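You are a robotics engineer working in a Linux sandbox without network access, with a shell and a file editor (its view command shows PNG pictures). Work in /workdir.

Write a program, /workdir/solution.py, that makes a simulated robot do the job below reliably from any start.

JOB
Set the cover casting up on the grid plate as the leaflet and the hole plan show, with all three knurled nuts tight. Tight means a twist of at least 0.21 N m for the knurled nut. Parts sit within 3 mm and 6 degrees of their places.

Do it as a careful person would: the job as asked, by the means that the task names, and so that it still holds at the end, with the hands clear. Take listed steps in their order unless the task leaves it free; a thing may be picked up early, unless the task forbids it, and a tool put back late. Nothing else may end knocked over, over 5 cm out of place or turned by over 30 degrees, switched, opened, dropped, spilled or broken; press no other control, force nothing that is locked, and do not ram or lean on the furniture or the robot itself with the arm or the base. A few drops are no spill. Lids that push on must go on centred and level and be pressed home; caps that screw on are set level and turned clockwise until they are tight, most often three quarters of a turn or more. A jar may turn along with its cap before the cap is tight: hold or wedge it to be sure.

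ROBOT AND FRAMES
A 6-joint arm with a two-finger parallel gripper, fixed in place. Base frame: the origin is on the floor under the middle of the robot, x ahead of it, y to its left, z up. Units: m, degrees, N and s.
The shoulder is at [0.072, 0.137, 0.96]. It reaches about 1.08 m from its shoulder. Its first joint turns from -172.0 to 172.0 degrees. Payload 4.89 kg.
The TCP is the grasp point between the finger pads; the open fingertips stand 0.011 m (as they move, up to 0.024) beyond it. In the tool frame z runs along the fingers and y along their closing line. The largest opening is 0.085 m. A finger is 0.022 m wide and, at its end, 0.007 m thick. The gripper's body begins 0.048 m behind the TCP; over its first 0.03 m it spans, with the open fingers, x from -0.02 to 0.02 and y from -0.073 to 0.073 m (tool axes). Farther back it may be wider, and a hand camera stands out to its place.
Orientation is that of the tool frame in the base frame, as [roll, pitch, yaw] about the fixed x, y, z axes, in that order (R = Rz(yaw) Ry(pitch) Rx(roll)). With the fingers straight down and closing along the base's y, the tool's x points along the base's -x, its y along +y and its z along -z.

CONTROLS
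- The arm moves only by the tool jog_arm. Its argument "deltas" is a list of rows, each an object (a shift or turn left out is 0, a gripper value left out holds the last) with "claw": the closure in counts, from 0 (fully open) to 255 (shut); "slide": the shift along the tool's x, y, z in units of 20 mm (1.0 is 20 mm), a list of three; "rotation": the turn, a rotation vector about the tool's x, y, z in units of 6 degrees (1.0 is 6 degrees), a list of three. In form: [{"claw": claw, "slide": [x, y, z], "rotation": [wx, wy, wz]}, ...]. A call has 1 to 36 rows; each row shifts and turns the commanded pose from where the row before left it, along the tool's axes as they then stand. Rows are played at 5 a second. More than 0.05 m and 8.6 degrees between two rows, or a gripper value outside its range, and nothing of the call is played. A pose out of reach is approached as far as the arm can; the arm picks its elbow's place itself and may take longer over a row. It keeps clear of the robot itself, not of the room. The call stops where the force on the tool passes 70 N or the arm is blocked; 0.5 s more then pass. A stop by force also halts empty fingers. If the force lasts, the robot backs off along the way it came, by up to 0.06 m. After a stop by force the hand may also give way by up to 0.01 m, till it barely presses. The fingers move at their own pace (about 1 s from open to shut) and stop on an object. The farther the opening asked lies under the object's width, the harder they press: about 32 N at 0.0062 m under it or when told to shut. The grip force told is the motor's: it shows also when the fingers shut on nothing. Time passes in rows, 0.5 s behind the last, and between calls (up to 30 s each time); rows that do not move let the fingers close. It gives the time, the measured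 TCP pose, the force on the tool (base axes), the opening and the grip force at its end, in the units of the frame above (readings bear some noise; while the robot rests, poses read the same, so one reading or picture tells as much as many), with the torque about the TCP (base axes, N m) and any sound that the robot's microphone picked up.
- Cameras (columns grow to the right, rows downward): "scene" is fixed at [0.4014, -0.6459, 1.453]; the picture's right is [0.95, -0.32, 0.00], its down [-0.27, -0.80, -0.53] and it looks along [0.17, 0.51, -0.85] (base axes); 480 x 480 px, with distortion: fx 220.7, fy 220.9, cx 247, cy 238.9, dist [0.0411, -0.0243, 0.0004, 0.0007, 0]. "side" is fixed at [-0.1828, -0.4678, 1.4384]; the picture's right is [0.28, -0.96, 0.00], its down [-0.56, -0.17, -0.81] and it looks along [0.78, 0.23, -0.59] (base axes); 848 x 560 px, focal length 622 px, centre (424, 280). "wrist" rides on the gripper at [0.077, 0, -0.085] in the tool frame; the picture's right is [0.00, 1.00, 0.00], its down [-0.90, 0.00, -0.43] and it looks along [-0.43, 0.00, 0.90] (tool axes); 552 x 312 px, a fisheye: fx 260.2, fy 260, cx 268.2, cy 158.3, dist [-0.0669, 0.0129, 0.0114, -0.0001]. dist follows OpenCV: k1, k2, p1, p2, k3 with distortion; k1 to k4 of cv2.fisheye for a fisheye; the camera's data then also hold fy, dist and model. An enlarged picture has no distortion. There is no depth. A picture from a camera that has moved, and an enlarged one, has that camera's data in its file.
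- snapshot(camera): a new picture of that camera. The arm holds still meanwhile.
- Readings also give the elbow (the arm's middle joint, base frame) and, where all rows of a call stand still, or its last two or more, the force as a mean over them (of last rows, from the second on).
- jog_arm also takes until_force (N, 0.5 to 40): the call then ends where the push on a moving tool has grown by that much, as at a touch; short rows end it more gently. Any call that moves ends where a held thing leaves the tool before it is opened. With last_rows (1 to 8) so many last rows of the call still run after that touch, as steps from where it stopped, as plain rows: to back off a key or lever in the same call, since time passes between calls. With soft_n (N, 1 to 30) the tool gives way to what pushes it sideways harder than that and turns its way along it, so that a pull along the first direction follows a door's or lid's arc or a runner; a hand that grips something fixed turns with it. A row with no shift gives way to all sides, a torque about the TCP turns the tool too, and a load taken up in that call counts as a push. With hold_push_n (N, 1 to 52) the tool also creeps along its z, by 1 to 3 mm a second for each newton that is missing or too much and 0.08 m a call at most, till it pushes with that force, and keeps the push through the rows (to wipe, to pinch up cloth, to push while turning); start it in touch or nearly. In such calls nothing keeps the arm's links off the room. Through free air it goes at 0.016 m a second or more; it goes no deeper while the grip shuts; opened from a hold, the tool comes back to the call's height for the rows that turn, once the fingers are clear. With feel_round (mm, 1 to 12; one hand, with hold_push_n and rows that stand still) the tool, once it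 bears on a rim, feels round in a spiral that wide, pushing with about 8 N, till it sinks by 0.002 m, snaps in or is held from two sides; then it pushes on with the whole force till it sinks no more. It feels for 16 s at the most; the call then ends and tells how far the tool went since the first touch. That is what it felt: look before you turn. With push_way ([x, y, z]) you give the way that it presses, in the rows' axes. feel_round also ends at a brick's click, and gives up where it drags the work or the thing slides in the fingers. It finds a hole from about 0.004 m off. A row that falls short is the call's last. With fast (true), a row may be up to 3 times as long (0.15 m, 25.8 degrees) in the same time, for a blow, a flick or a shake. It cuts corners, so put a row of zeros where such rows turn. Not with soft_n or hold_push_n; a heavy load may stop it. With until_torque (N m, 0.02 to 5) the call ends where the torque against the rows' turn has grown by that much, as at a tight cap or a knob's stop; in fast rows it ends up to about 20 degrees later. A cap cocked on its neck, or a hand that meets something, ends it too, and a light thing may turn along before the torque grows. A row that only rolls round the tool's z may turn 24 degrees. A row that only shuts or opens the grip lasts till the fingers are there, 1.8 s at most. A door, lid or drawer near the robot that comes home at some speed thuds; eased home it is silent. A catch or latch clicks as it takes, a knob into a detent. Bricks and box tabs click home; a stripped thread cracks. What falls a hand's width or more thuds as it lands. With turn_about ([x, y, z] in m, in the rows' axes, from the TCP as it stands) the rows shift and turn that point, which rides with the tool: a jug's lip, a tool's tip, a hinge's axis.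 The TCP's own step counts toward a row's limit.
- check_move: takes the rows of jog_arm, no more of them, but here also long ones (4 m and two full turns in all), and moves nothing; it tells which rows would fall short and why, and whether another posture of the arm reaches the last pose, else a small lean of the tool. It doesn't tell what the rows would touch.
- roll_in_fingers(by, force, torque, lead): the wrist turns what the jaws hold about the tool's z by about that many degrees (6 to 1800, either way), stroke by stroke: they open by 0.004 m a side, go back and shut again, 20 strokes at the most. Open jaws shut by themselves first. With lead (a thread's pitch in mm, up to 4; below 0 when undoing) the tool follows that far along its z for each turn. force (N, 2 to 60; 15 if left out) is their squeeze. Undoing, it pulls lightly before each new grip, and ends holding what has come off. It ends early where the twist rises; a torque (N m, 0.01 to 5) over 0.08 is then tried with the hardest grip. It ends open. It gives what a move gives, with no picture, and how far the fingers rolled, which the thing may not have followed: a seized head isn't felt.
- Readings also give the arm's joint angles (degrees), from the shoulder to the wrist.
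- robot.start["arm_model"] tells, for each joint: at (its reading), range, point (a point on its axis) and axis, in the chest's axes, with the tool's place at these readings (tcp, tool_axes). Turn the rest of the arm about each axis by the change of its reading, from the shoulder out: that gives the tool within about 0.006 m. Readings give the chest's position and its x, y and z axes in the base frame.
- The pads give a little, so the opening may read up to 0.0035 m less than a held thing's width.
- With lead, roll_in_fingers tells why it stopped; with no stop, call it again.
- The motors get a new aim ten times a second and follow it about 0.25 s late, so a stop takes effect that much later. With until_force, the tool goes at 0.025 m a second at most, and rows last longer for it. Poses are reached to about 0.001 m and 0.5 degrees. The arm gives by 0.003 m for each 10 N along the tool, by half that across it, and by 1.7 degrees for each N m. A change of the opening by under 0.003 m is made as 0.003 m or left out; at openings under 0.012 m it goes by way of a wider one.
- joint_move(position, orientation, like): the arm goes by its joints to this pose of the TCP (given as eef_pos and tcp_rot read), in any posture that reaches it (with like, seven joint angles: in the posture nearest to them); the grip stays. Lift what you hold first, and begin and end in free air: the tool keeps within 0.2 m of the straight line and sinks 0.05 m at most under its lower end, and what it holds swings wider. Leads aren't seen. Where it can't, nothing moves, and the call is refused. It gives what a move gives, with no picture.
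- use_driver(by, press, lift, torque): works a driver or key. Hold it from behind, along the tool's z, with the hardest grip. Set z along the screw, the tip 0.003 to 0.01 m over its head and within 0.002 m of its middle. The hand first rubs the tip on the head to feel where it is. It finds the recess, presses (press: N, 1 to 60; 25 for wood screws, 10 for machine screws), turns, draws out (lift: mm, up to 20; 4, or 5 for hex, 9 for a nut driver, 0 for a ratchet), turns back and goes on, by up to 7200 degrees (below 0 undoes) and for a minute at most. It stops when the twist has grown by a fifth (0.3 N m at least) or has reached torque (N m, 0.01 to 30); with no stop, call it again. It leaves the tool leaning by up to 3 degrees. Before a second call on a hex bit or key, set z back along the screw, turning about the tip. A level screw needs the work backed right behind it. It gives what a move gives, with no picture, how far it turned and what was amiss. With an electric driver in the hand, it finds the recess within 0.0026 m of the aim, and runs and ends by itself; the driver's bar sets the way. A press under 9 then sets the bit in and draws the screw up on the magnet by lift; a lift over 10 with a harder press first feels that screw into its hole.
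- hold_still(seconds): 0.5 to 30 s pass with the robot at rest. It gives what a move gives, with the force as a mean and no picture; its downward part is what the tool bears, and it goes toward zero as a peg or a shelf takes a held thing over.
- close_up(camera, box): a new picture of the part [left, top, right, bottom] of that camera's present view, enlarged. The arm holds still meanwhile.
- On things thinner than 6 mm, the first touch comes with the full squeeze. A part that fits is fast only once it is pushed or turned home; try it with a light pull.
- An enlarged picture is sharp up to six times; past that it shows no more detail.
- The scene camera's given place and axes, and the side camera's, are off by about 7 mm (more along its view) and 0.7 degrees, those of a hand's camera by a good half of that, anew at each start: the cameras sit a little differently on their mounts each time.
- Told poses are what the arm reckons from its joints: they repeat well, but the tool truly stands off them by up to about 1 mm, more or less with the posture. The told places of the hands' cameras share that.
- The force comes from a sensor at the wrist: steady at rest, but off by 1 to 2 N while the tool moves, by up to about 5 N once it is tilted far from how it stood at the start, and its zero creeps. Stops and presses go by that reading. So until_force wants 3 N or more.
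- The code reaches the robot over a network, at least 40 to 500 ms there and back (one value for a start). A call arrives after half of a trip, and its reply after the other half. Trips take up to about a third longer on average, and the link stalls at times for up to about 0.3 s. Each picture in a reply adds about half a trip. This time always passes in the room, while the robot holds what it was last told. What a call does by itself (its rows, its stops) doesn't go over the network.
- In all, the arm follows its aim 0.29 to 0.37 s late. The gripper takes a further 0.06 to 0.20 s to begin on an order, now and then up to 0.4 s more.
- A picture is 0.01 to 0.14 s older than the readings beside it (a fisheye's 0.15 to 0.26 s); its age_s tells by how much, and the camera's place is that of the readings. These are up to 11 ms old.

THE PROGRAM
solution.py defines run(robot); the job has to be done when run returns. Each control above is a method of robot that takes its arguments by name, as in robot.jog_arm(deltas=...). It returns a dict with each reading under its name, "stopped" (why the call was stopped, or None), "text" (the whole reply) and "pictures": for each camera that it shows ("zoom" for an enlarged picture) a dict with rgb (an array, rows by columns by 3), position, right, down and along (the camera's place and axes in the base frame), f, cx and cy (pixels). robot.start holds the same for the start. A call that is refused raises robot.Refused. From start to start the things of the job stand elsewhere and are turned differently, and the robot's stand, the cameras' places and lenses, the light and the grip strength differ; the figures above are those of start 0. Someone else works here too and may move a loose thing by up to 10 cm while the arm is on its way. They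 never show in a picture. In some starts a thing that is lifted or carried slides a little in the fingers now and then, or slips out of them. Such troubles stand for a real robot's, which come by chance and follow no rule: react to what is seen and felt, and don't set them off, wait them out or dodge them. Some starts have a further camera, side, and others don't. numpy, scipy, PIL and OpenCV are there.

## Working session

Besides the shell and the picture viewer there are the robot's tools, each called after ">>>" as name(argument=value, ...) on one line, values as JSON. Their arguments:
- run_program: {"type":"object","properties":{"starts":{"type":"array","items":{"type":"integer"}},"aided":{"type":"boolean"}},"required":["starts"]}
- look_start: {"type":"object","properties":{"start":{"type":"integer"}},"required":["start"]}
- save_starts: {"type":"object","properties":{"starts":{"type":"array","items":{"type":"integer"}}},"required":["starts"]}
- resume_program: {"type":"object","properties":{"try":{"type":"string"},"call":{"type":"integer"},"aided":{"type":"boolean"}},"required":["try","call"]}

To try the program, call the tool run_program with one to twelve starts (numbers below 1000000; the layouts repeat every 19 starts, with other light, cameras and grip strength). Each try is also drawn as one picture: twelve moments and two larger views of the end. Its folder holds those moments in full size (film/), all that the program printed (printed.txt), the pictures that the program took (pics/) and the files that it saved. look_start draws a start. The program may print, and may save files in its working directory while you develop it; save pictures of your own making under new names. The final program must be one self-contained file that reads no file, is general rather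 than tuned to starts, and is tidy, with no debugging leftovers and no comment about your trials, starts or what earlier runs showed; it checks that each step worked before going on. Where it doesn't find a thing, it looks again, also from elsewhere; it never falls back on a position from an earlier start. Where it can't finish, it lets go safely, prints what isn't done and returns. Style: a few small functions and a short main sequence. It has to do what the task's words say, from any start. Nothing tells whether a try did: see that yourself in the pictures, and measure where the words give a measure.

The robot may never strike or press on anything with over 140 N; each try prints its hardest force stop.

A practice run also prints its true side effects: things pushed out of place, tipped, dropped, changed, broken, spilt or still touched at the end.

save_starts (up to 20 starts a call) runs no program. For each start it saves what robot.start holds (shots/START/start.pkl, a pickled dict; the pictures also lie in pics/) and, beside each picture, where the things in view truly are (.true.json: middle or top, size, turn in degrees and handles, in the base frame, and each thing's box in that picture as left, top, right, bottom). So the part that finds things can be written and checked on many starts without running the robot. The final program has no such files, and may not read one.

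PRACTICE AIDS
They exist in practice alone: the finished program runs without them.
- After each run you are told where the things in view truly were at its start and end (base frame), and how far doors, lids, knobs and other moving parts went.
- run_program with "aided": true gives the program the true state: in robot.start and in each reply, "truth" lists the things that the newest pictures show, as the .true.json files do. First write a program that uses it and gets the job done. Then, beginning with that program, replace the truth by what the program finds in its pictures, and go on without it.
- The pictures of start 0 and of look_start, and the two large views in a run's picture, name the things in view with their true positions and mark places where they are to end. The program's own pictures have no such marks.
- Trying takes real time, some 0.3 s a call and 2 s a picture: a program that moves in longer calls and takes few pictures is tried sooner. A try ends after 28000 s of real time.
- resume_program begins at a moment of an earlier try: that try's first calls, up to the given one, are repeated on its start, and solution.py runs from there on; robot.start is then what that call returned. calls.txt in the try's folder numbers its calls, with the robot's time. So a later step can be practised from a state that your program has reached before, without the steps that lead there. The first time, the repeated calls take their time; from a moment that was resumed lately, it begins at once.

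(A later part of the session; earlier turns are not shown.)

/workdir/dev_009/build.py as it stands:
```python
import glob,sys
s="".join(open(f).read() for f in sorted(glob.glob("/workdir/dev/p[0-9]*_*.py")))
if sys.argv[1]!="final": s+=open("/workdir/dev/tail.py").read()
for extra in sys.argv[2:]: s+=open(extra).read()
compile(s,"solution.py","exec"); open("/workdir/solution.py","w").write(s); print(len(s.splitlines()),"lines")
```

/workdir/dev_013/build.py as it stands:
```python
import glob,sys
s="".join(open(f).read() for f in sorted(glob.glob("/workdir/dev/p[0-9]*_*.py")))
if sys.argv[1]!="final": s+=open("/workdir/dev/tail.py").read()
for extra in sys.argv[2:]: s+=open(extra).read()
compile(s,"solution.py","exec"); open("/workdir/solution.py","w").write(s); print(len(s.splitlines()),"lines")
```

```bash
cd /workdir/dev; cat p8_grips.py p9_job.py
```

```text
# ---------------------------------------------------------------- choosing grips

PLAY = 7 * MM          # how much wider than a part the fingers open
PEG_BODIES = {"button": (20, 32), "dowel": (18, 28), "heel": (18, 42), "ball": (18, 26)}   # width and top, in mm
RINGS = {"nut": (29, 11, 2.5, -3), "washer": (24, 3.5, 1.2, -4.5)}   # width, middle, and the place of a slanted grip


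@dataclass
class Grip:
    pose: np.ndarray   # of the tool, in the part's frame
    width: float
    cost: float


def pinch(place, yaw, lean, width, cost=0.0, beyond=(0, 0, 0)):
    """A grip with the middle of the fingertips' edge at that place, or beyond it along the tool's axes (mm)."""
    pose = place @ fingers_down(yaw) @ turn(y=lean) @ shift(*np.multiply(beyond, MM)) @ shift(z=-tip_depth(width * MM))
    return Grip(pose, width * MM, cost + abs(lean) / 20)


def over(lowest, lean, x=0):
    """The place for a pinch whose leaning fingertips reach down to that height (mm)."""
    return shift(x * MM, 0, (lowest + 11 * np.sin(np.radians(abs(lean)))) * MM)


def slanted_grips(kind):
    """The grips by which a round part can be taken lying and set down upright."""
    if kind in RINGS:
        width, _, lowest, back = RINGS[kind]
        return [pinch(over(lowest, lean, np.sign(lean) * back), 0, lean, width) for lean in (-45, 45, -38, 38, -55, 55, -15, -25)]
    width, top = PEG_BODIES[kind]
    return [pinch(over(max(top - 24, 14), lean, np.sign(lean) * back), 0, lean, width)
            for size, back in ((35, 2.5), (45, 1), (55, 0)) for lean in (-size, size)]


def upright_grips(kind):
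    """The grips by which a part can be set in its place."""
    if kind in PEGS:
        width, top = PEG_BODIES[kind]
        lows = {15: 0.5, max(top - 20, 15): 0, max(top - 8, 15): 1.5 if top < 40 else 0.5}
        return [pinch(over(low, lean), 0, lean, width, cost) for low, cost in lows.items() for lean in (0, -12, 12, -24, 24)
                if over(low, lean)[2, 3] < (top - 5) * MM] + slanted_grips(kind)
    if kind == "clamp":
        return [pinch(over(2, lean, x), yaw, lean, 22, abs(x) / 20)
                for x, yaw, lean in product((0, -15, 12, -30), (0, 180), (0, -15, 15, -25))]
    if kind == "casting":
        return [pinch(over(14, lean), yaw, lean, 40) for yaw, lean in product((45, 225), (0, -15, 15, -25))]
    return [pinch(over(6, 0), 0, 0, 29)] if kind == "nut" else [pinch(over(1.8, 0), 0, 0, 24)]


def lying_grips(kind):
    """The grips from above on a round part that lies on its side: across it, or by its two ends."""
    width, *places = RINGS[kind][:2] if kind in RINGS else (PEG_BODIES[kind][0], PEG_BODIES[kind][1] - 4, 19, 14)
    length = SHAPES[kind].corners[:, 2].max() / MM
    slants = [(0, 6)] + [(lean, 3) for lean in (0, -20, 20, -35, 35, -50, 50)]
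    across = [pinch(shift(z=along * MM) @ turn(y=-90), yaw, lean, width, 6 - bite, (lean / 10, 0, bite))
              for along, yaw, (lean, bite) in product(places, (0, 180), slants)]
    endwise = [pinch(shift(z=length / 2 * MM) @ turn(y=-90) @ shift(y=side * MM, z=-bite * MM) @ turn(y=tilt),
                     yaw, 0, length, 7 - bite + (abs(side) + abs(tilt)) / 4)
               for side, yaw, (bite, tilt) in product((0, -4, 4, -6.5, 6.5), (90, 270), ((6, 0), (3, 0), (3, -6), (3, 6)))]
    return across + endwise


def clamp_grips():
    """Grips on a clamp that rests on any of its long faces; the most slanted ones can stand it on its heel."""
    faces = [(shift(z=6 * MM) @ turn(x=over_by) @ shift(z=-height / 2 * MM), 34 - height)
             for over_by, height in ((0, 12), (90, 22), (180, 12), (270, 22))]
    slants = (0, 0), (180, 0), (0, -25), (180, -25), (0, 45), (180, -45)
    return [pinch(face @ over(1.5 + abs(roll) * 0.38, lean, x) @ turn(x=roll), yaw, lean, width, abs(x + 12) / 12 + abs(roll) / 4)
            for (face, width), x, (yaw, lean), roll in product(faces, (-12, 0, -26, -42, 22), slants, (0, -10, 10))]


@cache
def all_grips(kind):
    """The grips by which a part can be moved or turned over, however it lies."""
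    grips = upright_grips(kind) + (clamp_grips() if kind == "clamp" else slanted_grips(kind) if kind in RINGS else [])
    if kind in ("button", "nut"):
        mirror = shift(z=(18 if kind == "nut" else 44) * MM) @ turn(y=180)
        grips += [Grip(mirror @ grip.pose, grip.width, grip.cost) for grip in grips]
    return grips + (lying_grips(kind) if kind in ROUND else [])


def tool_poses(kind, pose, grip):
    """The poses of that grip on a part with the fingers level and well down; a round part may be taken from any side."""
    tools = (pose @ turn(z=spin) @ grip.pose for spin in (range(0, 360, 15) if kind in ROUND else [0]))
    return [tool for tool in tools if abs(tool[2, 1]) < 0.2 and tool[2, 2] < -0.5]


class Room:
    """How near the hand comes to what stands on the bench."""

    def __init__(self, arm, bench, without=None):
        self.arm, self.floor, self.failures = arm, bench.height, bench.failures
        points = np.vstack([thing.skin for thing in bench.besides(without)])
        self.points = points[np.argsort(points[:, 2])]
        self.tree = cKDTree(self.points)

    def clearance(self, pose, opening, enough=8 * MM):
        """The least gap, counted up to enough; the bulk of the hand is given a wider berth than the fingers."""
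        if not self.arm.reaches(pose):
            return -1.0
        least = min(enough, self.tree.query(self.arm.posture(pose)[2])[0].min() - 0.085)
        near = self.points[np.sort(self.tree.query_ball_point(apply(pose, [0, 0, -0.07]), 0.15)).astype(int)]
        local = apply(inverse(pose), near)
        for low, high in hand_boxes(opening):
            berth, lowest = 4 * MM * (high[2] < 0), apply(pose, list(product(*zip(low, high))))[:, 2].min()
            above = local[np.searchsorted(near[:, 2], lowest - enough - berth):]
            gaps = np.linalg.norm(np.maximum(np.maximum(low - above, above - high), 0), axis=1)
            least = min(least, gaps.min(initial=1) - berth, lowest - self.floor - berth)
            if least < 0.8 * MM:
                break
        return least

    def best_spin(self, kind, pose, grip):
        """The least costly tool pose for that grip on a part, and its cost."""
        best = np.inf, None
        for tool in filter(self.arm.reaches, tool_poses(kind, pose, grip)):
            cost = abs(self.arm.posture(tool)[1]) / 150 + 3 * sum(alike(tool, failed, 0.01, 25) for failed in self.failures)
            sunk = tool @ shift(z=tip_depth(grip.width) - tip_depth(grip.width + PLAY))
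            gap = self.clearance(sunk, grip.width + PLAY) if cost < best[0] else 0
            way_down = (self.clearance(raised(tool, z * MM), grip.width + PLAY) for z in (2, 4, 30, 110))
            if gap > 0.8 * MM and all(gap > 0.8 * MM for gap in way_down):
                best = min(best, (cost + 6 * MM / gap - 0.75, tool), key=lambda option: option[0])
        return best


@dataclass
class Plan:
    thing: Thing
    grip: Grip
    take: np.ndarray   # the tool's poses
    put: np.ndarray
    cost: float


def plan_move(arm, bench, thing, goal, grips, origin=None):
    """The best grip that leaves room for the hand both at the thing and at its goal, or None."""
    room, best = Room(arm, bench, without=thing), None
    for grip in sorted(grips, key=lambda grip: grip.cost):
        if best and best.cost <= grip.cost + 0.5:
            break
        take_cost, take = room.best_spin(thing.kind, thing.pose if origin is None else origin, grip)
        put_cost, put = room.best_spin(thing.kind, goal, grip) if take is not None else (0, None)
        if put is not None and (best is None or grip.cost + take_cost + put_cost < best.cost):
            best = Plan(thing, grip, take, put, grip.cost + take_cost + put_cost)
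    return best


def plan_shift(arm, bench, thing, stance, goal=None, origin=None):
    """A plan to set a thing down in that stance on an open spot, from which it can go on to its goal if it has one."""
    kind, room, onward = thing.kind, Room(arm, bench, without=thing), righted(thing.kind, stance)
    grips = [grip for grip in all_grips(kind) if tool_poses(kind, STANCES[stance], grip)
             and room.best_spin(kind, thing.pose if origin is None else origin, grip)[1] is not None]
    for spot in bench.open_spots(thing, stance) if grips else []:
        plan = plan_move(arm, bench, thing, spot, grips, origin)
        if plan and (goal is None or (plan_move(arm, bench, thing, goal, upright_grips(kind), spot) if onward is None
                                      else plan_shift(arm, bench, thing, onward, None, spot))):
            return plan
    return None


def ways_round(arm, bench, kind, goal):
    """For a part that no grip brings to its goal: tries to turn it over, to lay it handily, or to move a neighbour."""
    for wanted in bench.loose(kind):
        if wanted.upset:
            yield plan_shift(arm, bench, wanted, righted(kind, wanted.stance), goal)
        yield plan_shift(arm, bench, wanted, wanted.stance, goal)
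    places = [thing.middle for thing in bench.loose(kind)] + [goal[:3, 3]]
    gaps = {thing: cKDTree(thing.skin).query(places)[0].min() for thing in bench.loose() if thing.kind != kind}
    yield from (plan_shift(arm, bench, thing, thing.stance) for thing in sorted(gaps, key=gaps.get) if gaps[thing] < 0.08)


# ---------------------------------------------------------------- the job

# The set-up sheet's steps: the part, its hole, and its height (mm) and turn on the plate.
STEPS = ([("button", name, -12, 0) for name in ("C1", "E1", "D3")]
         + [("dowel", name, -12, 0) for name in ("C3", "E2")]
         + [("heel", name, -12, 0) for name in ("A1", "G1", "D5")]
         + [("casting", "D2", 20, 0)]
         + [("clamp", name, 30, yaw) for name, yaw in zip(STUDS, (0, 180, -90))]
         + [("washer", name, 42, 0) for name in STUDS]
         + [("nut", name, 49, 0) for name in STUDS]
         + [("ball", "G5", -12, 0)])
# How far above its seat a part first meets its hole, pin or stud.
ENTRY = {"casting": 15 * MM, "clamp": 28 * MM, "washer": 16 * MM, "nut": 9 * MM, **dict.fromkeys(PEGS, 12 * MM)}
NUT_TORQUE = 0.35   # N m, well over the 0.21 asked for
NUT_LEAD = 1.25     # mm
NUT_RUN = 2160      # degrees from the stud's end to the washer
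ATTEMPTS = 7


class Job:
    """Looking, fetching and setting down."""

    def __init__(self, robot):
        self.arm = Arm(robot)
        self.eye = Eye(self.arm)
        self.bench = None
        self.held = self.in_hand = None   # the thing in the fingers, and its pose in the tool's frame
        self.off_centre = []              # how far along the closing line the camera saw held things

    # ---- looking

    def get_bearings(self):
        """Finds the plate, the camera's true seat and everything on the bench."""
        plate, close = find_plate(self.arm, self.eye), []
        for yaw, lean in ((80, 0), (0, 20), (-80, 0)):
            attitude = fingers_down(heading(plate[:3, 1]) + yaw) @ turn(y=lean)
            self.arm.move(self.arm.within_reach(self.eye.aimed(plate[:3, 3], 0.26, attitude)))
            close.append(self.eye.shoot(plate[:3, 3], 0.13))
        set_white(self.eye, close[1], plate)
        self.bench = Bench(solve_mount(self.eye, plate, close), self.eye)
        wide = self.overview()
        self.bench = Bench(solve_mount(self.eye, self.bench.plate, close + wide[1:-1]), self.eye)
        self.bench.take_stock(wide)

    def overview(self, attempt=0):
        """Pictures of the whole bench from a row of places high above it; each attempt has its own row."""
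        plate, views = self.bench.plate, []
        way = np.sign(apply(inverse(plate), self.arm.pose[:3, 3])[0]) or 1
        for x in way * np.linspace(0.42, -0.42, 5 + attempt % 2):
            pose = plate @ shift(x, (-0.013, -0.013, 0.047, -0.06)[attempt % 4], 0.29) @ fingers_down(90)
            self.travel(self.arm.within_reach(pose), 0.085)
            views.append(self.eye.shoot(apply(plate, [x, -0.03, 0]), 0.27))
        return views

    def look_at(self, thing):
        return self.eye.shoot(thing.middle, thing.shape.radius + 0.035)

    def is_home(self, thing):
        """Looks whether a part sits at its place; from other sides too, if the first look leaves doubt."""
        for yaw in (None, -50, 50):
            if yaw is not None:
                attitude = fingers_down(heading(self.bench.plate[:3, 1]) + yaw)
                self.travel(self.arm.within_reach(self.eye.aimed(thing.middle, 0.24, attitude)))
            pose, quality = refit(thing.kind, thing.pose, [self.look_at(thing)])
            if quality > 0.45 and alike(pose, thing.pose, 2.2 * MM, 4):
                return True
        return False

    # ---- moving

    def travel(self, goal, opening=None):
        """Goes up, across clear of the studs and the cards, and down to the goal."""
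        plate, room = self.bench.plate, Room(self.arm, self.bench, without=self.held)
        load = apply(self.in_hand, self.held.shape.corners) if self.held else [[0, 0, 0.025]]
        for lift, draw in ((0.075, 0.0), (0.075, 0.07), (0.13, 0.12), (0.22, 0.15)):
            ends = [raised(pose, max(plate[2, 3] + lift - apply(pose, load)[:, 2].min(), 0)) for pose in (self.arm.pose, goal)]
            drawn = [shift(*-np.clip(apply(inverse(plate), pose[:3, 3])[1] + 0.05, 0, draw) * plate[:3, 1]) @ pose for pose in ends]
            way = [ends[0], *(drawn if draw else []), ends[1]]
            if all(room.clearance(pose, max(opening or 0, self.arm.opening)) > 0.5 * MM
                   and room.tree.query(apply(pose, load))[0].min() > 5 * MM for pose in self.arm.path(way, 0.02)[1:]):
                self.arm.move(*way, stride=0.025 if self.held else 0.045, opening=opening)
                if not alike(self.arm.pose, goal, 5 * MM, 2):
                    self.arm.move(goal)
                return
        raise Trouble("no clear way was found")

    def pick(self, plan):
        """Looks at the part from just above it; takes it if it lies as was thought, and tells whether it did."""
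        thing, grip = plan.thing, plan.grip
        approach = inverse(thing.pose) @ plan.take @ shift(y=-np.median(self.off_centre or [0]))
        try:
            self.travel(raised(plan.take, 0.07), grip.width + PLAY)
            if not self.bench.recognise(thing, self.look_at(thing)):
                return False
            self.close_on(thing.pose @ approach, grip.width)
        except Trouble:
            self.bench.failures.append(plan.take)
            raise
        self.held, self.in_hand = thing, inverse(grip.pose)
        return True

    def close_on(self, take, width):
        """Feels down to a part, grips it and lifts it a little; sets it back if it begins to slip."""
        self.arm.move(raised(take, 0.045))
        if not self.arm.feel_to(take, 5, stride=4 * MM):
            self.arm.set_opening(0)
        if not self.arm.grips(width):
            raise Trouble("the fingers did not get round it")
        if self.arm.jog(self.arm.rows([raised(self.arm.pose, 0.03)], 0.01) + PAUSE) or not self.arm.grips(width):
            if self.arm.gripping:
                self.arm.feel_to(take, 4, stride=4 * MM)
            raise Trouble("it slipped from the fingers")

    def see_load(self, pushed):
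        """Finds how the part now sits in the fingers, where a push may have pitched it; gives the picture."""
        hand = self.arm.pose
        view = self.eye.shoot(apply(hand @ self.in_hand, [0, 0, 0]), self.held.shape.radius + 0.04)
        pose, quality = fit_held(self.held.kind, hand @ self.in_hand, view, (-14, -7, 7, 14) if pushed else ())
        if quality < 0.4 or not self.arm.gripping:
            raise Trouble(f"the {self.held.kind} is not in the fingers as it was")
        self.held.pose, self.in_hand = pose, inverse(hand) @ pose
        return view

    def line_up(self, plan, again):
        """Holds the part over its place and sees how both truly stand; gives the tool's pose with the part home."""
        kind, gripped = self.held.kind, inverse(plan.grip.pose)
        self.travel(raised(plan.put, ENTRY[kind] + (0.022 if kind in PEGS else 0.014)))
        plate, _ = self.bench.plate_seen(self.see_load(again))
        self.off_centre.append(apply(self.in_hand, self.held.shape.middle)[1] - apply(gripped, self.held.shape.middle)[1])
        return plate @ inverse(self.bench.plate) @ plan.put @ gripped @ inverse(self.in_hand)

    def seat(self, home, entry):
        """Lowers the part home, feeling round for the hole if it lands on a rim; tells whether it got there."""
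        self.arm.move(raised(home, entry + 4 * MM))
        self.arm.feel_to(raised(home, -2.5 * MM), 8)
        if self.arm.pose[2, 3] - home[2, 3] > 0.4 * entry and self.arm.gripping:
            self.arm.jog([{"slide": [0, 0, 0]}] * 5, hold_push_n=10, feel_round=4, push_way=(-self.arm.pose[2, :3]).tolist())
        return self.arm.pose[2, 3] - home[2, 3] < 0.4 * entry

    def screw_down(self, home, entry):
        """Sets a nut on its stud and turns it until it is tight; takes it off again if it binds early."""
        if np.linalg.norm(self.in_hand[:2, 3]) > 3.5 * MM or angle(self.in_hand[:3, 2], -UP) > 4:
            raise Trouble("the nut has slid in the fingers")
        self.arm.move(raised(home, entry + 4 * MM))
        self.arm.feel_to(home, 4, stride=1 * MM)
        rolled, stopped = self.arm.roll(2 * NUT_RUN, force=20, torque=NUT_TORQUE, lead=NUT_LEAD)
        if "torque asked" in stopped and rolled > 0.75 * NUT_RUN:
            return True
        self.arm.roll(-rolled - 720, force=30, lead=-NUT_LEAD)
        return False

    def let_go(self, width, rise=0.05):
        self.arm.set_opening(max(width + PLAY, self.arm.opening))
        self.held = None
        self.arm.move(raised(self.arm.pose, rise), stride=0.015)

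    def put_down(self, tool):
        """Lowers the held part until the bench bears it."""
        self.travel(raised(tool, 0.02))
        self.arm.feel_to(raised(tool, -4 * MM), 4)
        self.held.pose = tool @ self.in_hand
        self.let_go(self.arm.opening + 2 * MM, rise=0.075)

    def put_home(self, plan):
        """Sets the held part in its place, lets go and checks that it sits there."""
        thing = self.held
        for attempt in range(3):
            if (self.screw_down if thing.kind == "nut" else self.seat)(self.line_up(plan, attempt > 0), ENTRY[thing.kind]):
                break
            if not self.arm.gripping:
                raise Trouble(f"the {thing.kind} left the fingers")
        else:
            self.bench.failures.append(plan.put)
            raise Trouble(f"the {thing.kind} does not go home")
        self.let_go(plan.grip.width)
        thing.pose = plan.put @ inverse(plan.grip.pose)
        if not self.is_home(thing):
            raise Trouble(f"the {thing.kind} does not sit in its place")
        thing.loose = False
        self.bench.note_screens()

    def free_hand(self):
        """Lays down whatever the hand holds, on an open spot if it has been carried."""
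        if self.held and self.arm.gripping:
            self.arm.move(raised(self.arm.pose, 0.035), stride=0.01)
            room, grip = Room(self.arm, self.bench, without=self.held), Grip(inverse(self.in_hand), self.arm.opening, 0)
            tools = (room.best_spin(self.held.kind, spot, grip)[1] for spot in self.bench.open_spots(self.held, self.held.stance))
            tool = next((tool for tool in tools if tool is not None), None)
            if tool is not None:
                self.put_down(tool)
        if self.arm.gripping:
            self.let_go(self.arm.opening)
        self.held = None

    def fetch(self, kind, goal):
        """Picks up the handiest part of a kind, first moving it or its neighbours if no grip would serve."""
        for _ in range(8):
            if not self.bench.loose(kind):
                raise Trouble(f"no {kind} was found")
            plans = (plan_move(self.arm, self.bench, thing, goal, upright_grips(kind)) for thing in self.bench.loose(kind))
            direct = min(filter(None, plans), key=lambda plan: plan.cost, default=None)
            plan = direct or next(filter(None, ways_round(self.arm, self.bench, kind, goal)), None)
            if plan is None:
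                break
            if self.pick(plan):
                if direct:
                    return plan
                self.put_down(plan.put)
        raise Trouble(f"there is no room to grip the {kind}")

    def install(self, kind, name, height, yaw):
        """Does one step of the sheet, starting over with a new look round whenever something goes wrong."""
        goal = self.bench.plate @ shift(*np.multiply([*grid_place(name).values(), height], MM)) @ turn(z=yaw)
        for attempt in range(ATTEMPTS):
            try:
                if attempt:
                    self.free_hand()
                    self.bench.take_stock(self.overview(attempt), lost=kind)
                return self.put_home(self.fetch(kind, goal))
            except Trouble as trouble:
                print(f"{kind} for {name}: {trouble}")
        raise Trouble(f"the {kind} could not be set at {name}")


def run(robot):
    job, to_do = Job(robot), list(STEPS)
    try:
        job.get_bearings()
        while to_do:
            job.install(*to_do[0])
            to_do.pop(0)
        print("The casting is set up and its three nuts are tight.")
    except (Trouble, robot.Refused) as trouble:
        print(f"Stopped: {trouble}. Not done:", ", ".join(f"{kind} at {name}" for kind, name, *_ in to_do))
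    with suppress(Trouble, robot.Refused):
        job.free_hand()
        job.arm.move(job.arm.within_reach(raised(job.arm.pose, 0.12)))
```

```bash
cd /workdir/dev; for f in tail.py x_drop.py x_resume.py x_go.py data.py t_s2.py rep.py; do echo "#### $f"; cat $f; done; ls /workdir /workdir/tries 2>/dev/null | head -80
```

```text
#### tail.py


# ======== development wrapper
import pickle, sys, time, traceback
exec(open("/workdir/dev/viz.py").read())
LOG = open("log.txt", "w", buffering=1)
def say(*a): print(*a, file=LOG)
class Rec:
    def __init__(s, robot): s.robot=robot; s.start=robot.start; s.Refused=robot.Refused; s.n=0; s.last=robot.start; s.pics=[]
    def __getattr__(s, name):
        def call(**k):
            r=getattr(s.robot,name)(**k); s.n+=1
            if name=="close_up":
                z=r["pictures"]["zoom"]; z["n"]=s.n; s.pics.append((s.n,z,s.last.get("gripper_width"))); return r
            if name=="check_move": return r
            s.last=r
            if name=="roll_in_fingers" and "fingers rolled" not in r:
                say("NO KEY",list(r)); r["fingers rolled"]=float(r["text"].split("fingers rolled:")[1].split()[0])
            o={a:b for a,b in k.items() if a!="deltas"}
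            say(f"  #{s.n} t={r['t']:.0f} {name} rows={len(k.get('deltas',[]))} {o if o else ''} pos={r['eef_pos']} F={r['wrist_force']} T={r['torque']} w={r['gripper_width']} g={r['grip_force']} stop={r['stopped']}")
            if name!="jog_arm" or "feel_round" in k or "sound" in r["text"].lower(): say("     ",[l for l in r["text"].split("\n") if l.split(":")[0] not in ("t","eef_pos","tcp_rot","wrist_force","mean force","torque","gripper_width","grip_force","joint angles","elbow","chest position","chest axes")])
            return r
        return call
_fit=fit; _View=View.__init__
def _init(self,picture,eye): _View(self,picture,eye); self.n=picture.get("n",0); self.drawn=[]
View.__init__=_init
def fit(shape,pose,views,slack,search=4*MM,axes=np.eye(4)):
    p,q=_fit(shape,pose,views,slack,search,axes)
    if QUIET: return p,q
    if len(views)==1 and JOB and JOB[0].bench is not None and len(JOB[0].bench.things)>1:
        v=views[0]; kind=next((k for k,x in SHAPES.items() if x is shape),"plate"); A=axes[:3,:3]
        d=(apply(p,shape.middle)-apply(pose,shape.middle))@A*1000; r=rotation_vector(p@inverse(pose))@A
        say(f"  fit #{v.n} {kind} q={q:.2f} d={d.round(1)} r={r.round(1)}")
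        FITS.append((v.n,kind,pose,slack,search,axes,p,q,STAGE[0],[(t.kind,t.pose,t.loose) for t in JOB[0].bench.things]))
        v.drawn.append((shape,p)); cv2.imwrite(f"fit{v.n:03d}.jpg",draw(v,v.drawn))
    return p,q
FITS=[]; QUIET=[]; STAGE=[""]
_held=fit_held
def fit_held(kind,pose,v,pitches):
    QUIET.append(1); p,q=_held(kind,pose,v,pitches); QUIET.pop(); shape=SHAPES[kind]; A=v.hand[:3,:3]
    d=(apply(p,shape.middle)-apply(pose,shape.middle))@A*1000; r=rotation_vector(p@inverse(pose))@A
    say(f"  fit #{v.n} {kind} q={q:.2f} d={d.round(1)} r={r.round(1)}")
    FITS.append((v.n,kind,pose,None,None,v.hand,p,q,STAGE[0],[(t.kind,t.pose,t.loose) for t in JOB[0].bench.things]))
    v.drawn.append((shape,p))
    return p,q
_cand=Bench.candidates
def _candidate(self,kind,seed,views,images):
    QUIET.append(1); r=_cand(self,kind,seed,views,images); QUIET.pop()
    if len(views)==1: say("  rivals",[(int(t.stance),round(float(q),2)) for t,q in r])
    return r
Bench.candidates=_candidate
JOB=[]; _job=Job.__init__
def _jinit(self,robot): _job(self,robot); JOB.append(self)
Job.__init__=_jinit
def _trace(cls,name,show):
    f=getattr(cls,name)
    def g(self,*a,**k):
        say(name,show(self,*a,**k)); STAGE[0]=name
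        try: return f(self,*a,**k)
        except Trouble as e: say("  TROUBLE in",name,":",e); raise
    setattr(cls,name,g)
def _rel(p): return np.round(apply(inverse(JOB[0].bench.plate),p)*1000)
_trace(Job,"pick",lambda s,p,*a,**k:f"{p.thing.kind} at {_rel(p.thing.middle)} cost {p.cost:.1f} lean {angle(p.take[:3,2],-UP):.0f}/{angle(p.put[:3,2],-UP):.0f}")
_trace(Job,"line_up",lambda s,p,*a,**k:f"to {_rel((p.put@inverse(p.grip.pose))[:3,3])}")
_trace(Job,"seat",lambda s,h,*a,**k:f"home {h[:3,3].round(4)}")
_trace(Job,"screw_down",lambda s,h,*a,**k:f"home {h[:3,3].round(4)}")
_trace(Job,"put_down",lambda s,h,*a,**k:f"at {_rel(h[:3,3])}")
_trace(Job,"is_home",lambda s,*a,**k:"")
_trace(Job,"free_hand",lambda s,*a,**k:"")
_trace(Job,"install",lambda s,*a,**k:f"======== {a}")
_print=print
def print(*a,**k):
    _print(*a,**k)
    if "file" not in k: _print("PRINT",*a,file=LOG)
_match=match
def match(shape,pose,views,images,cell,span):
    sc,p=_match(shape,pose,views,images,cell,span)
    if len(views)==1 and not QUIET: say(f"  match {sc:.2f} d={((p-pose)[:2,3]*1000).round()}")
    return sc,p
_stock=Bench.take_stock
def _take(self,views,*a,**k):
    _stock(self,views,*a,**k)
    say("stock:"," ".join(f"{t.kind}{_rel(t.middle)[:2]}{['','L','HEAD','LEFT','RIGHT'][t.stance]}" for t in self.things if t.loose or t.kind in FURNITURE))
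    tile([draw(v,[(t.kind,t.pose) for t in self.things]) for v in views],3,f"stock{views[0].n:03d}.jpg")
Bench.take_stock=_take
_run=run
def AFTER(job): pass
def run(robot):
    rec=Rec(robot)
    try: _run(rec); AFTER(JOB[0])
    except Exception: say(traceback.format_exc()); print(traceback.format_exc()[-600:])
    j=JOB[0]
    pickle.dump(dict(pics=rec.pics,fits=FITS,start={k:v for k,v in robot.start.items() if k!="pictures"},wrist=robot.start["pictures"]["wrist"],
        correction=j.eye.correction,balance=j.eye.balance,things=[(t.kind,t.pose,t.loose) for t in j.bench.things] if j.bench else None),open("log.pkl","wb"))
#### x_drop.py

RNG=[None]; DROPPED=set(); ODDS={"nut":0.25,"washer":0.25,"clamp":0.25,"casting":0.3}
_home=Job.put_home
def _drop(self,plan):
    if RNG[0] is None: RNG[0]=np.random.default_rng(int(abs(self.bench.plate[0,3])*1e6)+1)
    key=(plan.thing.kind,sum(not t.loose for t in self.bench.things))
    first=key not in DROPPED; DROPPED.add(key)
    if first and RNG[0].random()<ODDS.get(plan.thing.kind,0.18):
        load=apply(self.in_hand,self.held.shape.corners)
        ends=[raised(p,max(self.bench.plate[2,3]+0.075-apply(p,load)[:,2].min(),0)) for p in (self.arm.pose,plan.put)]
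        rows=self.arm.rows(ends,0.025); k=int(RNG[0].integers(0,10)); rows=rows[:k+3]; rows[min(k,len(rows)-1)]["claw"]=claw_counts(self.arm.opening+0.008)
        self.arm.jog(rows+PAUSE+PAUSE)
        raise Trouble(f"TEST DROP at row {k}")
    return _home(self,plan)
Job.put_home=_drop
#### x_resume.py

def resumed(robot, name, things=None):
    import types
    d=pickle.load(open(f"/workdir/runs/{name}/log.pkl","rb")); st=dict(d["start"]); st["pictures"]={"wrist":d["wrist"]}
    rec=Rec(robot); now=robot.start; rec.start=st; job=Job(rec); job.arm.reading=now; rec.last=now
    job.eye.correction=d["correction"]; job.eye.balance=d["balance"]; job.bench=Bench(d["things"][0][1],job.eye)
    job.bench.things=[Thing(*t) for t in (things or d["things"])]; job.bench.note_screens()
    return job,rec,d
#### x_go.py

def run(robot):
    import glob
    def gap(name):
        ts=[float(l.split()[1]) for l in open(f"/workdir/runs/{name}/calls.txt") if l.split()[0].isdigit() and int(l.split()[0])==RESUME[name]]
        return abs(ts[0]-robot.start["t"])
    name=min(RESUME,key=gap); job,rec,d=resumed(robot,name); print(name)
    try:
        job.bench.take_stock(job.overview(1),lost=STEPS[sum(not t.loose and t.kind in PARTS for t in job.bench.things)][0])
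        done=sum(not t.loose and t.kind in PARTS for t in job.bench.things)
        for st in STEPS[done:done+1]: job.install(*st)
        print("done")
    except Exception: say(traceback.format_exc()); print(traceback.format_exc()[-600:])
    pickle.dump(dict(pics=rec.pics,fits=FITS,start=d["start"],wrist=d["wrist"],correction=d["correction"],balance=d["balance"],things=[(t.kind,t.pose,t.loose) for t in job.bench.things]),open("log.pkl","wb"))
RESUME={"013_start0":313,"013_start2":259,"013_start16":244,"013_start12":500}
#### data.py
import pickle, json, types, glob
for f in sorted(glob.glob("/workdir/dev/p[0-9]_*.py")):
    exec(compile(open(f).read(),f,"exec"))
Thing.tilt=property(lambda t:[0,90,180,90,90][t.stance])
STARTS=[0,1,2,3,5,8,13,15,18]
def load(s,run="006"):
    d=pickle.load(open(f"/workdir/runs/{run}_start{s}/log.pkl","rb"))
    st=dict(d["start"]); st["pictures"]={"wrist":d["wrist"]}
    arm=Arm(types.SimpleNamespace(start=st)); eye=Eye(arm)
    return d,arm,eye
def truth(s): return json.load(open(f"/workdir/shots/{s%19}/pics/000_side.true.json"))["things"]
exec(open("/workdir/dev/viz.py").read())
def prepared(s):
    d,arm,eye=load(s)
    cal=[View(z,eye) for z in d['log'] if z['tag']=='cal']
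    wide=[View(z,eye) for z in d['log'] if z['tag']=='wide']
    p=plate_fitted(cal[0]); p=solve_mount(eye,p,cal); p=solve_mount(eye,p,cal+wide[1:4]); set_white(eye,cal[0],p)
    eye.cal=cal
    return arm,eye,p,wide
def setup(s,run):
    d,arm,eye=load(s,run); eye.correction=d["correction"]; eye.balance=d["balance"]
    b=Bench(d["things"][0][1],eye)
    def view(n):
        _,z,w=next(p for p in d["pics"] if p[0]==n); v=View(z,eye); v.opening=w if w is not None else 0.085; v.n=n; return v
    return d,arm,eye,b,view
def stock_views(d,s,run,k=0):
    first=sorted(int(f[-7:-4]) for f in glob.glob(f"/workdir/runs/{run}_start{s}/stock*.jpg"))[k]
    ns=[p[0] for p in d["pics"] if p[0]>=first]; out=[ns[0]]
    for n in ns[1:]:
        z=next(p[1] for p in d["pics"] if p[0]==n)
        if z["position"][2]<1.05: break
        out.append(n)
    return out
#### t_s2.py
import os,sys,time
os.environ["OMP_NUM_THREADS"]="1"; os.environ["OPENBLAS_NUM_THREADS"]="1"
exec(open("data.py").read())
def one(a):
    run,s,k=a; d,arm,eye,b,view=setup(s,run); views=[view(n) for n in stock_views(d,s,run,k)]; t0=time.time()
    first=views[0].n; F=[f for f in d["fits"] if f[0]<first]
    if F: b.things=[Thing(*t) for t in F[-1][9]]
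    if F and F[-1][8]=="is_home":
        for t in b.things:
            if t.loose and alike(t.pose,F[-1][2],0.001,1): t.loose=False
    b.take_stock(views); new=" ".join(f"{t.kind}{np.round(apply(inverse(b.plate),t.middle)*1000)[:2]}{['','L','HEAD','LEFT','RIGHT'][t.stance]}" for t in b.things if t.loose or t.kind in FURNITURE)
    old=[l for l in open(f"/workdir/runs/{run}_start{s}/log.txt") if l.startswith("stock:")][k]
    import re
    P=lambda x:[(m[0],float(m[1]),float(m[2]),m[3]) for m in re.findall(r"(\w+)\[ *(-?[\d.]+) +(-?[\d.]+) *\](LEFT|RIGHT|L|HEAD|)",x)]
    A,B=P(old),P(new); near=lambda a,b:a[0]==b[0] and a[3]==b[3] and np.hypot(a[1]-b[1],a[2]-b[2])<4
    return f"{a} {time.time()-t0:.0f}s n={len(b.things)} old only: {[x for x in A if not any(near(x,y) for y in B)]} new only: {[x for x in B if not any(near(x,y) for y in A)]}"
if __name__=="__main__":
    import multiprocessing as mp
    jobs=[(r,int(dd.split("start")[1]),k) for r in sys.argv[1].split(",") for dd in sorted(glob.glob(f"/workdir/runs/{r}_start*")) for k in range(int(sys.argv[2]),len(glob.glob(dd+"/stock*.jpg")))]
    with mp.Pool(2) as p:
        for r in p.imap(one,jobs): print(r,flush=True)
#### rep.py
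import sys,glob,re
for d in sorted(glob.glob(f"/workdir/runs/{sys.argv[1]}_start*"),key=lambda p:int(p.split("start")[1])):
    L=open(d+"/log.txt").read().split("\n"); t=[re.search(r" t=(\d+)",l) for l in L]; t=[int(m.group(1)) for m in t if m]
    last=None; ev=[]
    for l in L:
        m=re.match(r"  #(\d+)",l)
        if m: last=m.group(1)
        if l.startswith("PRINT"): ev.append(f"#{last} {l[6:150]}")
        if l.startswith("put_down"): ev.append(f"#{last} {l}")
        if "feel_round" in l and m: ev.append(f"#{last} FEEL")
        if "Error" in l: ev.append(l)
        m2=re.match(r"  fit #(\d+) (\w+) q=([\d.]+) d=\[(.*?)\] r=\[(.*?)\]",l)
        if m2:
            dd=[float(x) for x in m2.group(4).split()]; rr=[float(x) for x in m2.group(5).split()]
            if (float(m2.group(3))<0.55 and m2.group(2)!="plate") or max(map(abs,dd))>3 or max(map(abs,rr))>5: ev.append(f"fit#{m2.group(1)} {m2.group(2)} q{m2.group(3)} {dd} {rr}")
    print(d.split("/")[-1],f"t={t[-1]}"); [print("    ",e) for e in ev]
/workdir:
dev
dev_008
dev_009
dev_013
pics
runs
shots
solution.py
start0
v
```

```bash
cd /workdir/dev; cp -r /workdir/dev /workdir/dev_018; python3 build.py final; grep -n "stock:\|PRINT" /workdir/runs/018_start15/log.txt | cut -c1-420 | tail -22; ls /workdir/runs/018_start15/; cat /tmp/w.py; cat viz.py
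```

```text
1379 lines
11:stock: sheet[177. 306.] plan[-212.  329.] rack[-300.  -25.] holder[ 345. -100.] casting[283.  56.] washer[ 345. -150.] washer[345. -50.] washer[ 345. -100.] clamp[ 251. -147.] clamp[ 443. -122.] clamp[  45. -179.] dowel[-186.   -1.] dowel[-405.  104.] nut[394.  -7.] nut[421.  96.] nut[190. -88.] heel[-180. -102.]L heel[ -56. -173.] heel[-392.  -74.] ball[-311.  130.] button[-204.  123.] button[-488.  -49.] button[
280:PRINT clamp for D4: TEST DROP at row 6
288:stock: sheet[177. 306.] plan[-212.  329.] rack[-300.  -25.] holder[ 345. -100.] washer[ 345. -150.] washer[345. -50.] washer[ 345. -100.] clamp[  22. -126.]RIGHT nut[394.  -7.] nut[421.  96.] nut[189. -88.] ball[-310.  130.]
289:PRINT clamp for D4: there is no room to grip the clamp
296:stock: sheet[177. 306.] plan[-212.  329.] rack[-300.  -25.] holder[ 345. -100.] washer[ 345. -150.] washer[345. -50.] washer[ 345. -100.] clamp[609. 234.] nut[393.  -7.] nut[190. -88.] nut[421.  97.] ball[-311.  130.]
335:PRINT clamp for D4: there is no room to grip the clamp
343:stock: sheet[177. 306.] plan[-212.  329.] rack[-300.  -25.] holder[ 345. -100.] washer[345. -50.] washer[ 345. -150.] washer[ 345. -100.] clamp[609.  48.] nut[394.  -7.] nut[421.  97.] nut[189. -87.] ball[-311.  130.]
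350:PRINT clamp for D4: the clamp is not where it was
357:stock: sheet[177. 306.] plan[-212.  329.] rack[-300.  -25.] holder[ 345. -100.] washer[ 345. -150.] washer[345. -50.] washer[ 345. -100.] clamp[610. 201.] nut[394.  -7.] nut[190. -88.] nut[421.  96.] ball[-311.  130.]
364:PRINT clamp for D4: the clamp is not where it was
372:stock: sheet[177. 306.] plan[-212.  329.] rack[-300.  -25.] holder[ 345. -100.] washer[ 345. -150.] washer[345. -50.] washer[ 345. -100.] clamp[609.  76.] nut[394.  -7.] nut[421.  96.] nut[189. -88.] ball[-311.  130.]
384:PRINT clamp for D4: the clamp is not where it was
391:stock: sheet[177. 306.] plan[-212.  329.] rack[-300.  -25.] holder[ 345. -100.] washer[ 345. -150.] washer[345. -50.] washer[ 345. -100.] clamp[609. 235.] nut[189. -88.] nut[393.  -7.] nut[421.  96.] ball[-311.  130.]
424:PRINT clamp for D4: the clamp is not where it was
426:PRINT Stopped: the clamp could not be set at D4. Not done: clamp at D4, washer at B1, washer at F1, washer at D4, nut at B1, nut at F1, nut at D4, ball at G5
calls.txt
film
film.png
fit023.jpg
fit030.jpg
fit035.jpg
fit038.jpg
fit045.jpg
fit050.jpg
fit052.jpg
fit059.jpg
fit064.jpg
fit067.jpg
fit074.jpg
fit079.jpg
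fit082.jpg
fit089.jpg
fit094.jpg
fit097.jpg
fit104.jpg
fit109.jpg
fit111.jpg
fit118.jpg
fit123.jpg
fit126.jpg
fit139.jpg
fit146.jpg
fit152.jpg
fit155.jpg
fit162.jpg
fit167.jpg
fit170.jpg
fit177.jpg
fit182.jpg
fit185.jpg
fit191.jpg
fit196.jpg
fit199.jpg
fit229.jpg
fit231.jpg
fit233.jpg
fit236.jpg
fit238.jpg
fit241.jpg
fit244.jpg
fit248.jpg
fit263.jpg
fit276.jpg
fit291.jpg
fit294.jpg
fit307.jpg
fit309.jpg
fit311.jpg
fit314.jpg
fit316.jpg
fit319.jpg
fit321.jpg
log.pkl
log.txt
pics
printed.txt
solution.py
stock012.jpg
stock206.jpg
stock218.jpg
stock250.jpg
stock265.jpg
stock278.jpg
stock296.jpg
import sys
exec(open("data.py").read())
ims=[]
for run,s,p,k in eval(sys.argv[1]):
    d,arm,eye,b,view=setup(s,run); p=np.array(p); print(np.round(apply(inverse(b.plate),p)*1000))
    vs=[view(x[0]) for x in d["pics"][-k:]]; vs=[v for v in vs if v.has_near(p,-0.01)]
    vs.sort(key=lambda v:v.pixel_size(p)+(0 if v.shows(p[None]).all() else 1))
    for v in (vs[:1]+vs[len(vs)//3:][:1]+vs[2*len(vs)//3:][:1]+vs[-1:]):
        u=v.project(p); r=0.07/v.pixel_size(p); M=np.array([[200/r,0,200-u[0]*200/r],[0,200/r,200-u[1]*200/r]])
        im=cv2.warpAffine(np.ascontiguousarray(v.raw[...,::-1]),M,(400,400),flags=cv2.INTER_CUBIC); im=(255*(im/255.)**0.75).astype(np.uint8); cv2.putText(im,f"{s} #{v.n}",(5,15),0,.5,(0,255,255),1); ims.append(im)
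tile(ims,4,"/workdir/v/a.jpg")
def draw(view, items, scale=1, extras=False):
    im=cv2.resize(np.ascontiguousarray(view.raw[...,::-1]),None,fx=scale,fy=scale,interpolation=cv2.INTER_CUBIC)
    for it in items:
        shape,pose=it[:2]; shape=SHAPES[shape] if isinstance(shape,str) else shape
        if extras:
            for pc in shape.blinds+shape.bulk:
                pts,_,_=rim(apply(pose,pc),view,3)
                for u in (view.project(pts)+.5)*scale: cv2.circle(im,(int(u[0]),int(u[1])),0,(255,0,255),-1)
        pts,n,h=outline(shape,pose,view,0.7*MM)
        for u in (view.project(pts)+.5)*scale: cv2.circle(im,(int(u[0]),int(u[1])),0 if scale<2 else 1,(0,255,0),-1)
        if len(it)>2:
            u=view.project(apply(pose,shape.middle))*scale
            if abs(u).max()<5000: cv2.putText(im,it[2],(int(u[0])+8,int(u[1])-8),0,.38,(0,255,255),1)
    return im
def tile(ims,n,path):
    ims=list(ims); h=max(i.shape[0] for i in ims); w=max(i.shape[1] for i in ims)
    ims=[np.pad(i,((0,h-i.shape[0]),(0,w-i.shape[1]),(0,0))) for i in ims]; ims+=[ims[0]*0]*(-len(ims)%n)
    cv2.imwrite(path,np.vstack([np.hstack(ims[i:i+n]) for i in range(0,len(ims),n)]))
```

```bash
cd /workdir/dev; grep -n "stock:\|PRINT" /workdir/runs/018_start6/log.txt | cut -c1-620 | tail -22; ls /workdir/runs/018_start6/
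```

```text
13:stock: sheet[186. 310.] plan[-266.  313.] rack[-300.  -25.] holder[ 345. -100.] casting[245.  85.] washer[ 345. -149.] washer[345. -49.] washer[345. -99.] clamp[480. -53.] clamp[451.  71.] clamp[ 173. -197.] dowel[-284.   93.] nut[ 479. -149.] dowel[-207.  170.] nut[ 415. -113.] nut[221. -97.] heel[-181. -120.] heel[-239. -170.] heel[-355. -178.] ball[  78. -183.] button[-434.   18.] button[   4. -124.] button[ -58. -133.]
27:PRINT button for C1: stopped in row 5: the held thing left the tool; the commanded pose is now the measured one
35:stock: sheet[186. 310.] plan[-266.  313.] rack[-300.  -25.] holder[ 345. -100.] casting[244.  85.] washer[ 345. -150.] washer[345. -50.] washer[ 345. -100.] clamp[480. -53.] clamp[ 173. -197.] clamp[451.  71.] dowel[-207.  170.] dowel[-284.   93.] nut[ 479. -149.] nut[ 415. -113.] nut[221. -97.] heel[-239. -170.] heel[-181. -120.] heel[-355. -178.] ball[  78. -183.] button[-434.   18.] button[  11. -121.]L button[  48. -116.]L
73:PRINT button for E1: there is no room to grip the button
81:stock: sheet[186. 310.] plan[-266.  313.] rack[-300.  -25.] holder[ 345. -100.] casting[244.  86.] washer[ 345. -150.] washer[345. -50.] washer[ 345. -100.] clamp[480. -53.] clamp[ 173. -197.] clamp[451.  71.] nut[ 479. -149.] dowel[-284.   93.] dowel[-207.  170.] nut[ 415. -113.] nut[221. -97.] heel[-239. -170.] heel[-181. -119.] heel[-355. -178.] ball[-81. 171.] button[  11. -121.]L button[  48. -116.]L
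82:PRINT button for E1: there is no room to grip the button
89:stock: sheet[186. 310.] plan[-266.  313.] rack[-300.  -25.] holder[ 345. -100.] casting[244.  86.] washer[ 345. -150.] washer[ 345. -100.] washer[345. -50.] clamp[480. -53.] clamp[451.  71.] clamp[ 173. -197.] dowel[-284.   93.] dowel[-207.  170.] nut[ 415. -114.] nut[221. -97.] nut[ 479. -149.] heel[-181. -119.] heel[-355. -178.] heel[-239. -170.] ball[-81. 171.] button[  11. -120.]L button[  48. -116.]L
90:PRINT button for E1: there is no room to grip the button
98:stock: sheet[186. 310.] plan[-266.  313.] rack[-300.  -25.] holder[ 345. -100.] casting[244.  85.] washer[345. -50.] washer[ 345. -150.] washer[ 345. -100.] clamp[480. -53.] clamp[451.  71.] clamp[ 173. -197.] nut[ 479. -149.] dowel[-283.   93.] dowel[-207.  170.] nut[ 415. -113.] nut[221. -97.] heel[-239. -170.] heel[-181. -120.] heel[-355. -178.] ball[-81. 171.] button[  11. -121.]L button[  48. -116.]L
99:PRINT button for E1: there is no room to grip the button
106:stock: sheet[186. 310.] plan[-266.  313.] rack[-300.  -25.] holder[ 345. -100.] casting[244.  85.] washer[ 345. -150.] washer[ 345. -100.] washer[345. -50.] clamp[480. -53.] clamp[451.  71.] clamp[ 173. -197.] dowel[-284.   93.] nut[ 415. -113.] dowel[-207.  170.] nut[ 479. -149.] nut[221. -97.] heel[-181. -119.] heel[-239. -170.] heel[-355. -178.] ball[-81. 171.] button[  11. -121.]L button[  48. -116.]L
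107:PRINT button for E1: there is no room to grip the button
115:stock: sheet[186. 310.] plan[-266.  313.] rack[-300.  -25.] holder[ 345. -100.] casting[244.  85.] washer[ 345. -150.] washer[345. -50.] washer[ 345. -100.] clamp[480. -53.] clamp[ 173. -197.] clamp[451.  71.] nut[ 479. -149.] dowel[-284.   93.] dowel[-207.  170.] nut[ 415. -113.] nut[221. -97.] heel[-239. -170.] heel[-181. -119.] heel[-355. -178.] ball[-81. 171.] button[  11. -121.]L button[  48. -116.]L
116:PRINT button for E1: there is no room to grip the button
123:stock: sheet[186. 310.] plan[-266.  313.] rack[-300.  -25.] holder[ 345. -100.] casting[244.  85.] washer[ 345. -150.] washer[ 345. -100.] washer[345. -50.] clamp[480. -53.] clamp[451.  71.] clamp[ 173. -197.] dowel[-284.   93.] dowel[-207.  170.] nut[ 415. -114.] nut[221. -97.] nut[ 479. -149.] heel[-182. -120.] heel[-355. -178.] heel[-239. -170.] ball[-81. 171.] button[  11. -121.]L button[  48. -116.]L
124:PRINT button for E1: there is no room to grip the button
126:PRINT Stopped: the button could not be set at E1. Not done: button at E1, button at D3, dowel at C3, dowel at E2, heel at A1, heel at G1, heel at D5, casting at D2, clamp at B1, clamp at F1, clamp at D4, washer at B1, washer at F1, washer at D4, nut at B1, nut at F1, nut at D4, ball at G5
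calls.txt
film
film.png
fit027.jpg
fit047.jpg
fit054.jpg
fit059.jpg
fit062.jpg
log.pkl
log.txt
pics
printed.txt
solution.py
stock016.jpg
stock034.jpg
stock073.jpg
stock085.jpg
stock095.jpg
stock107.jpg
stock117.jpg
stock129.jpg
```

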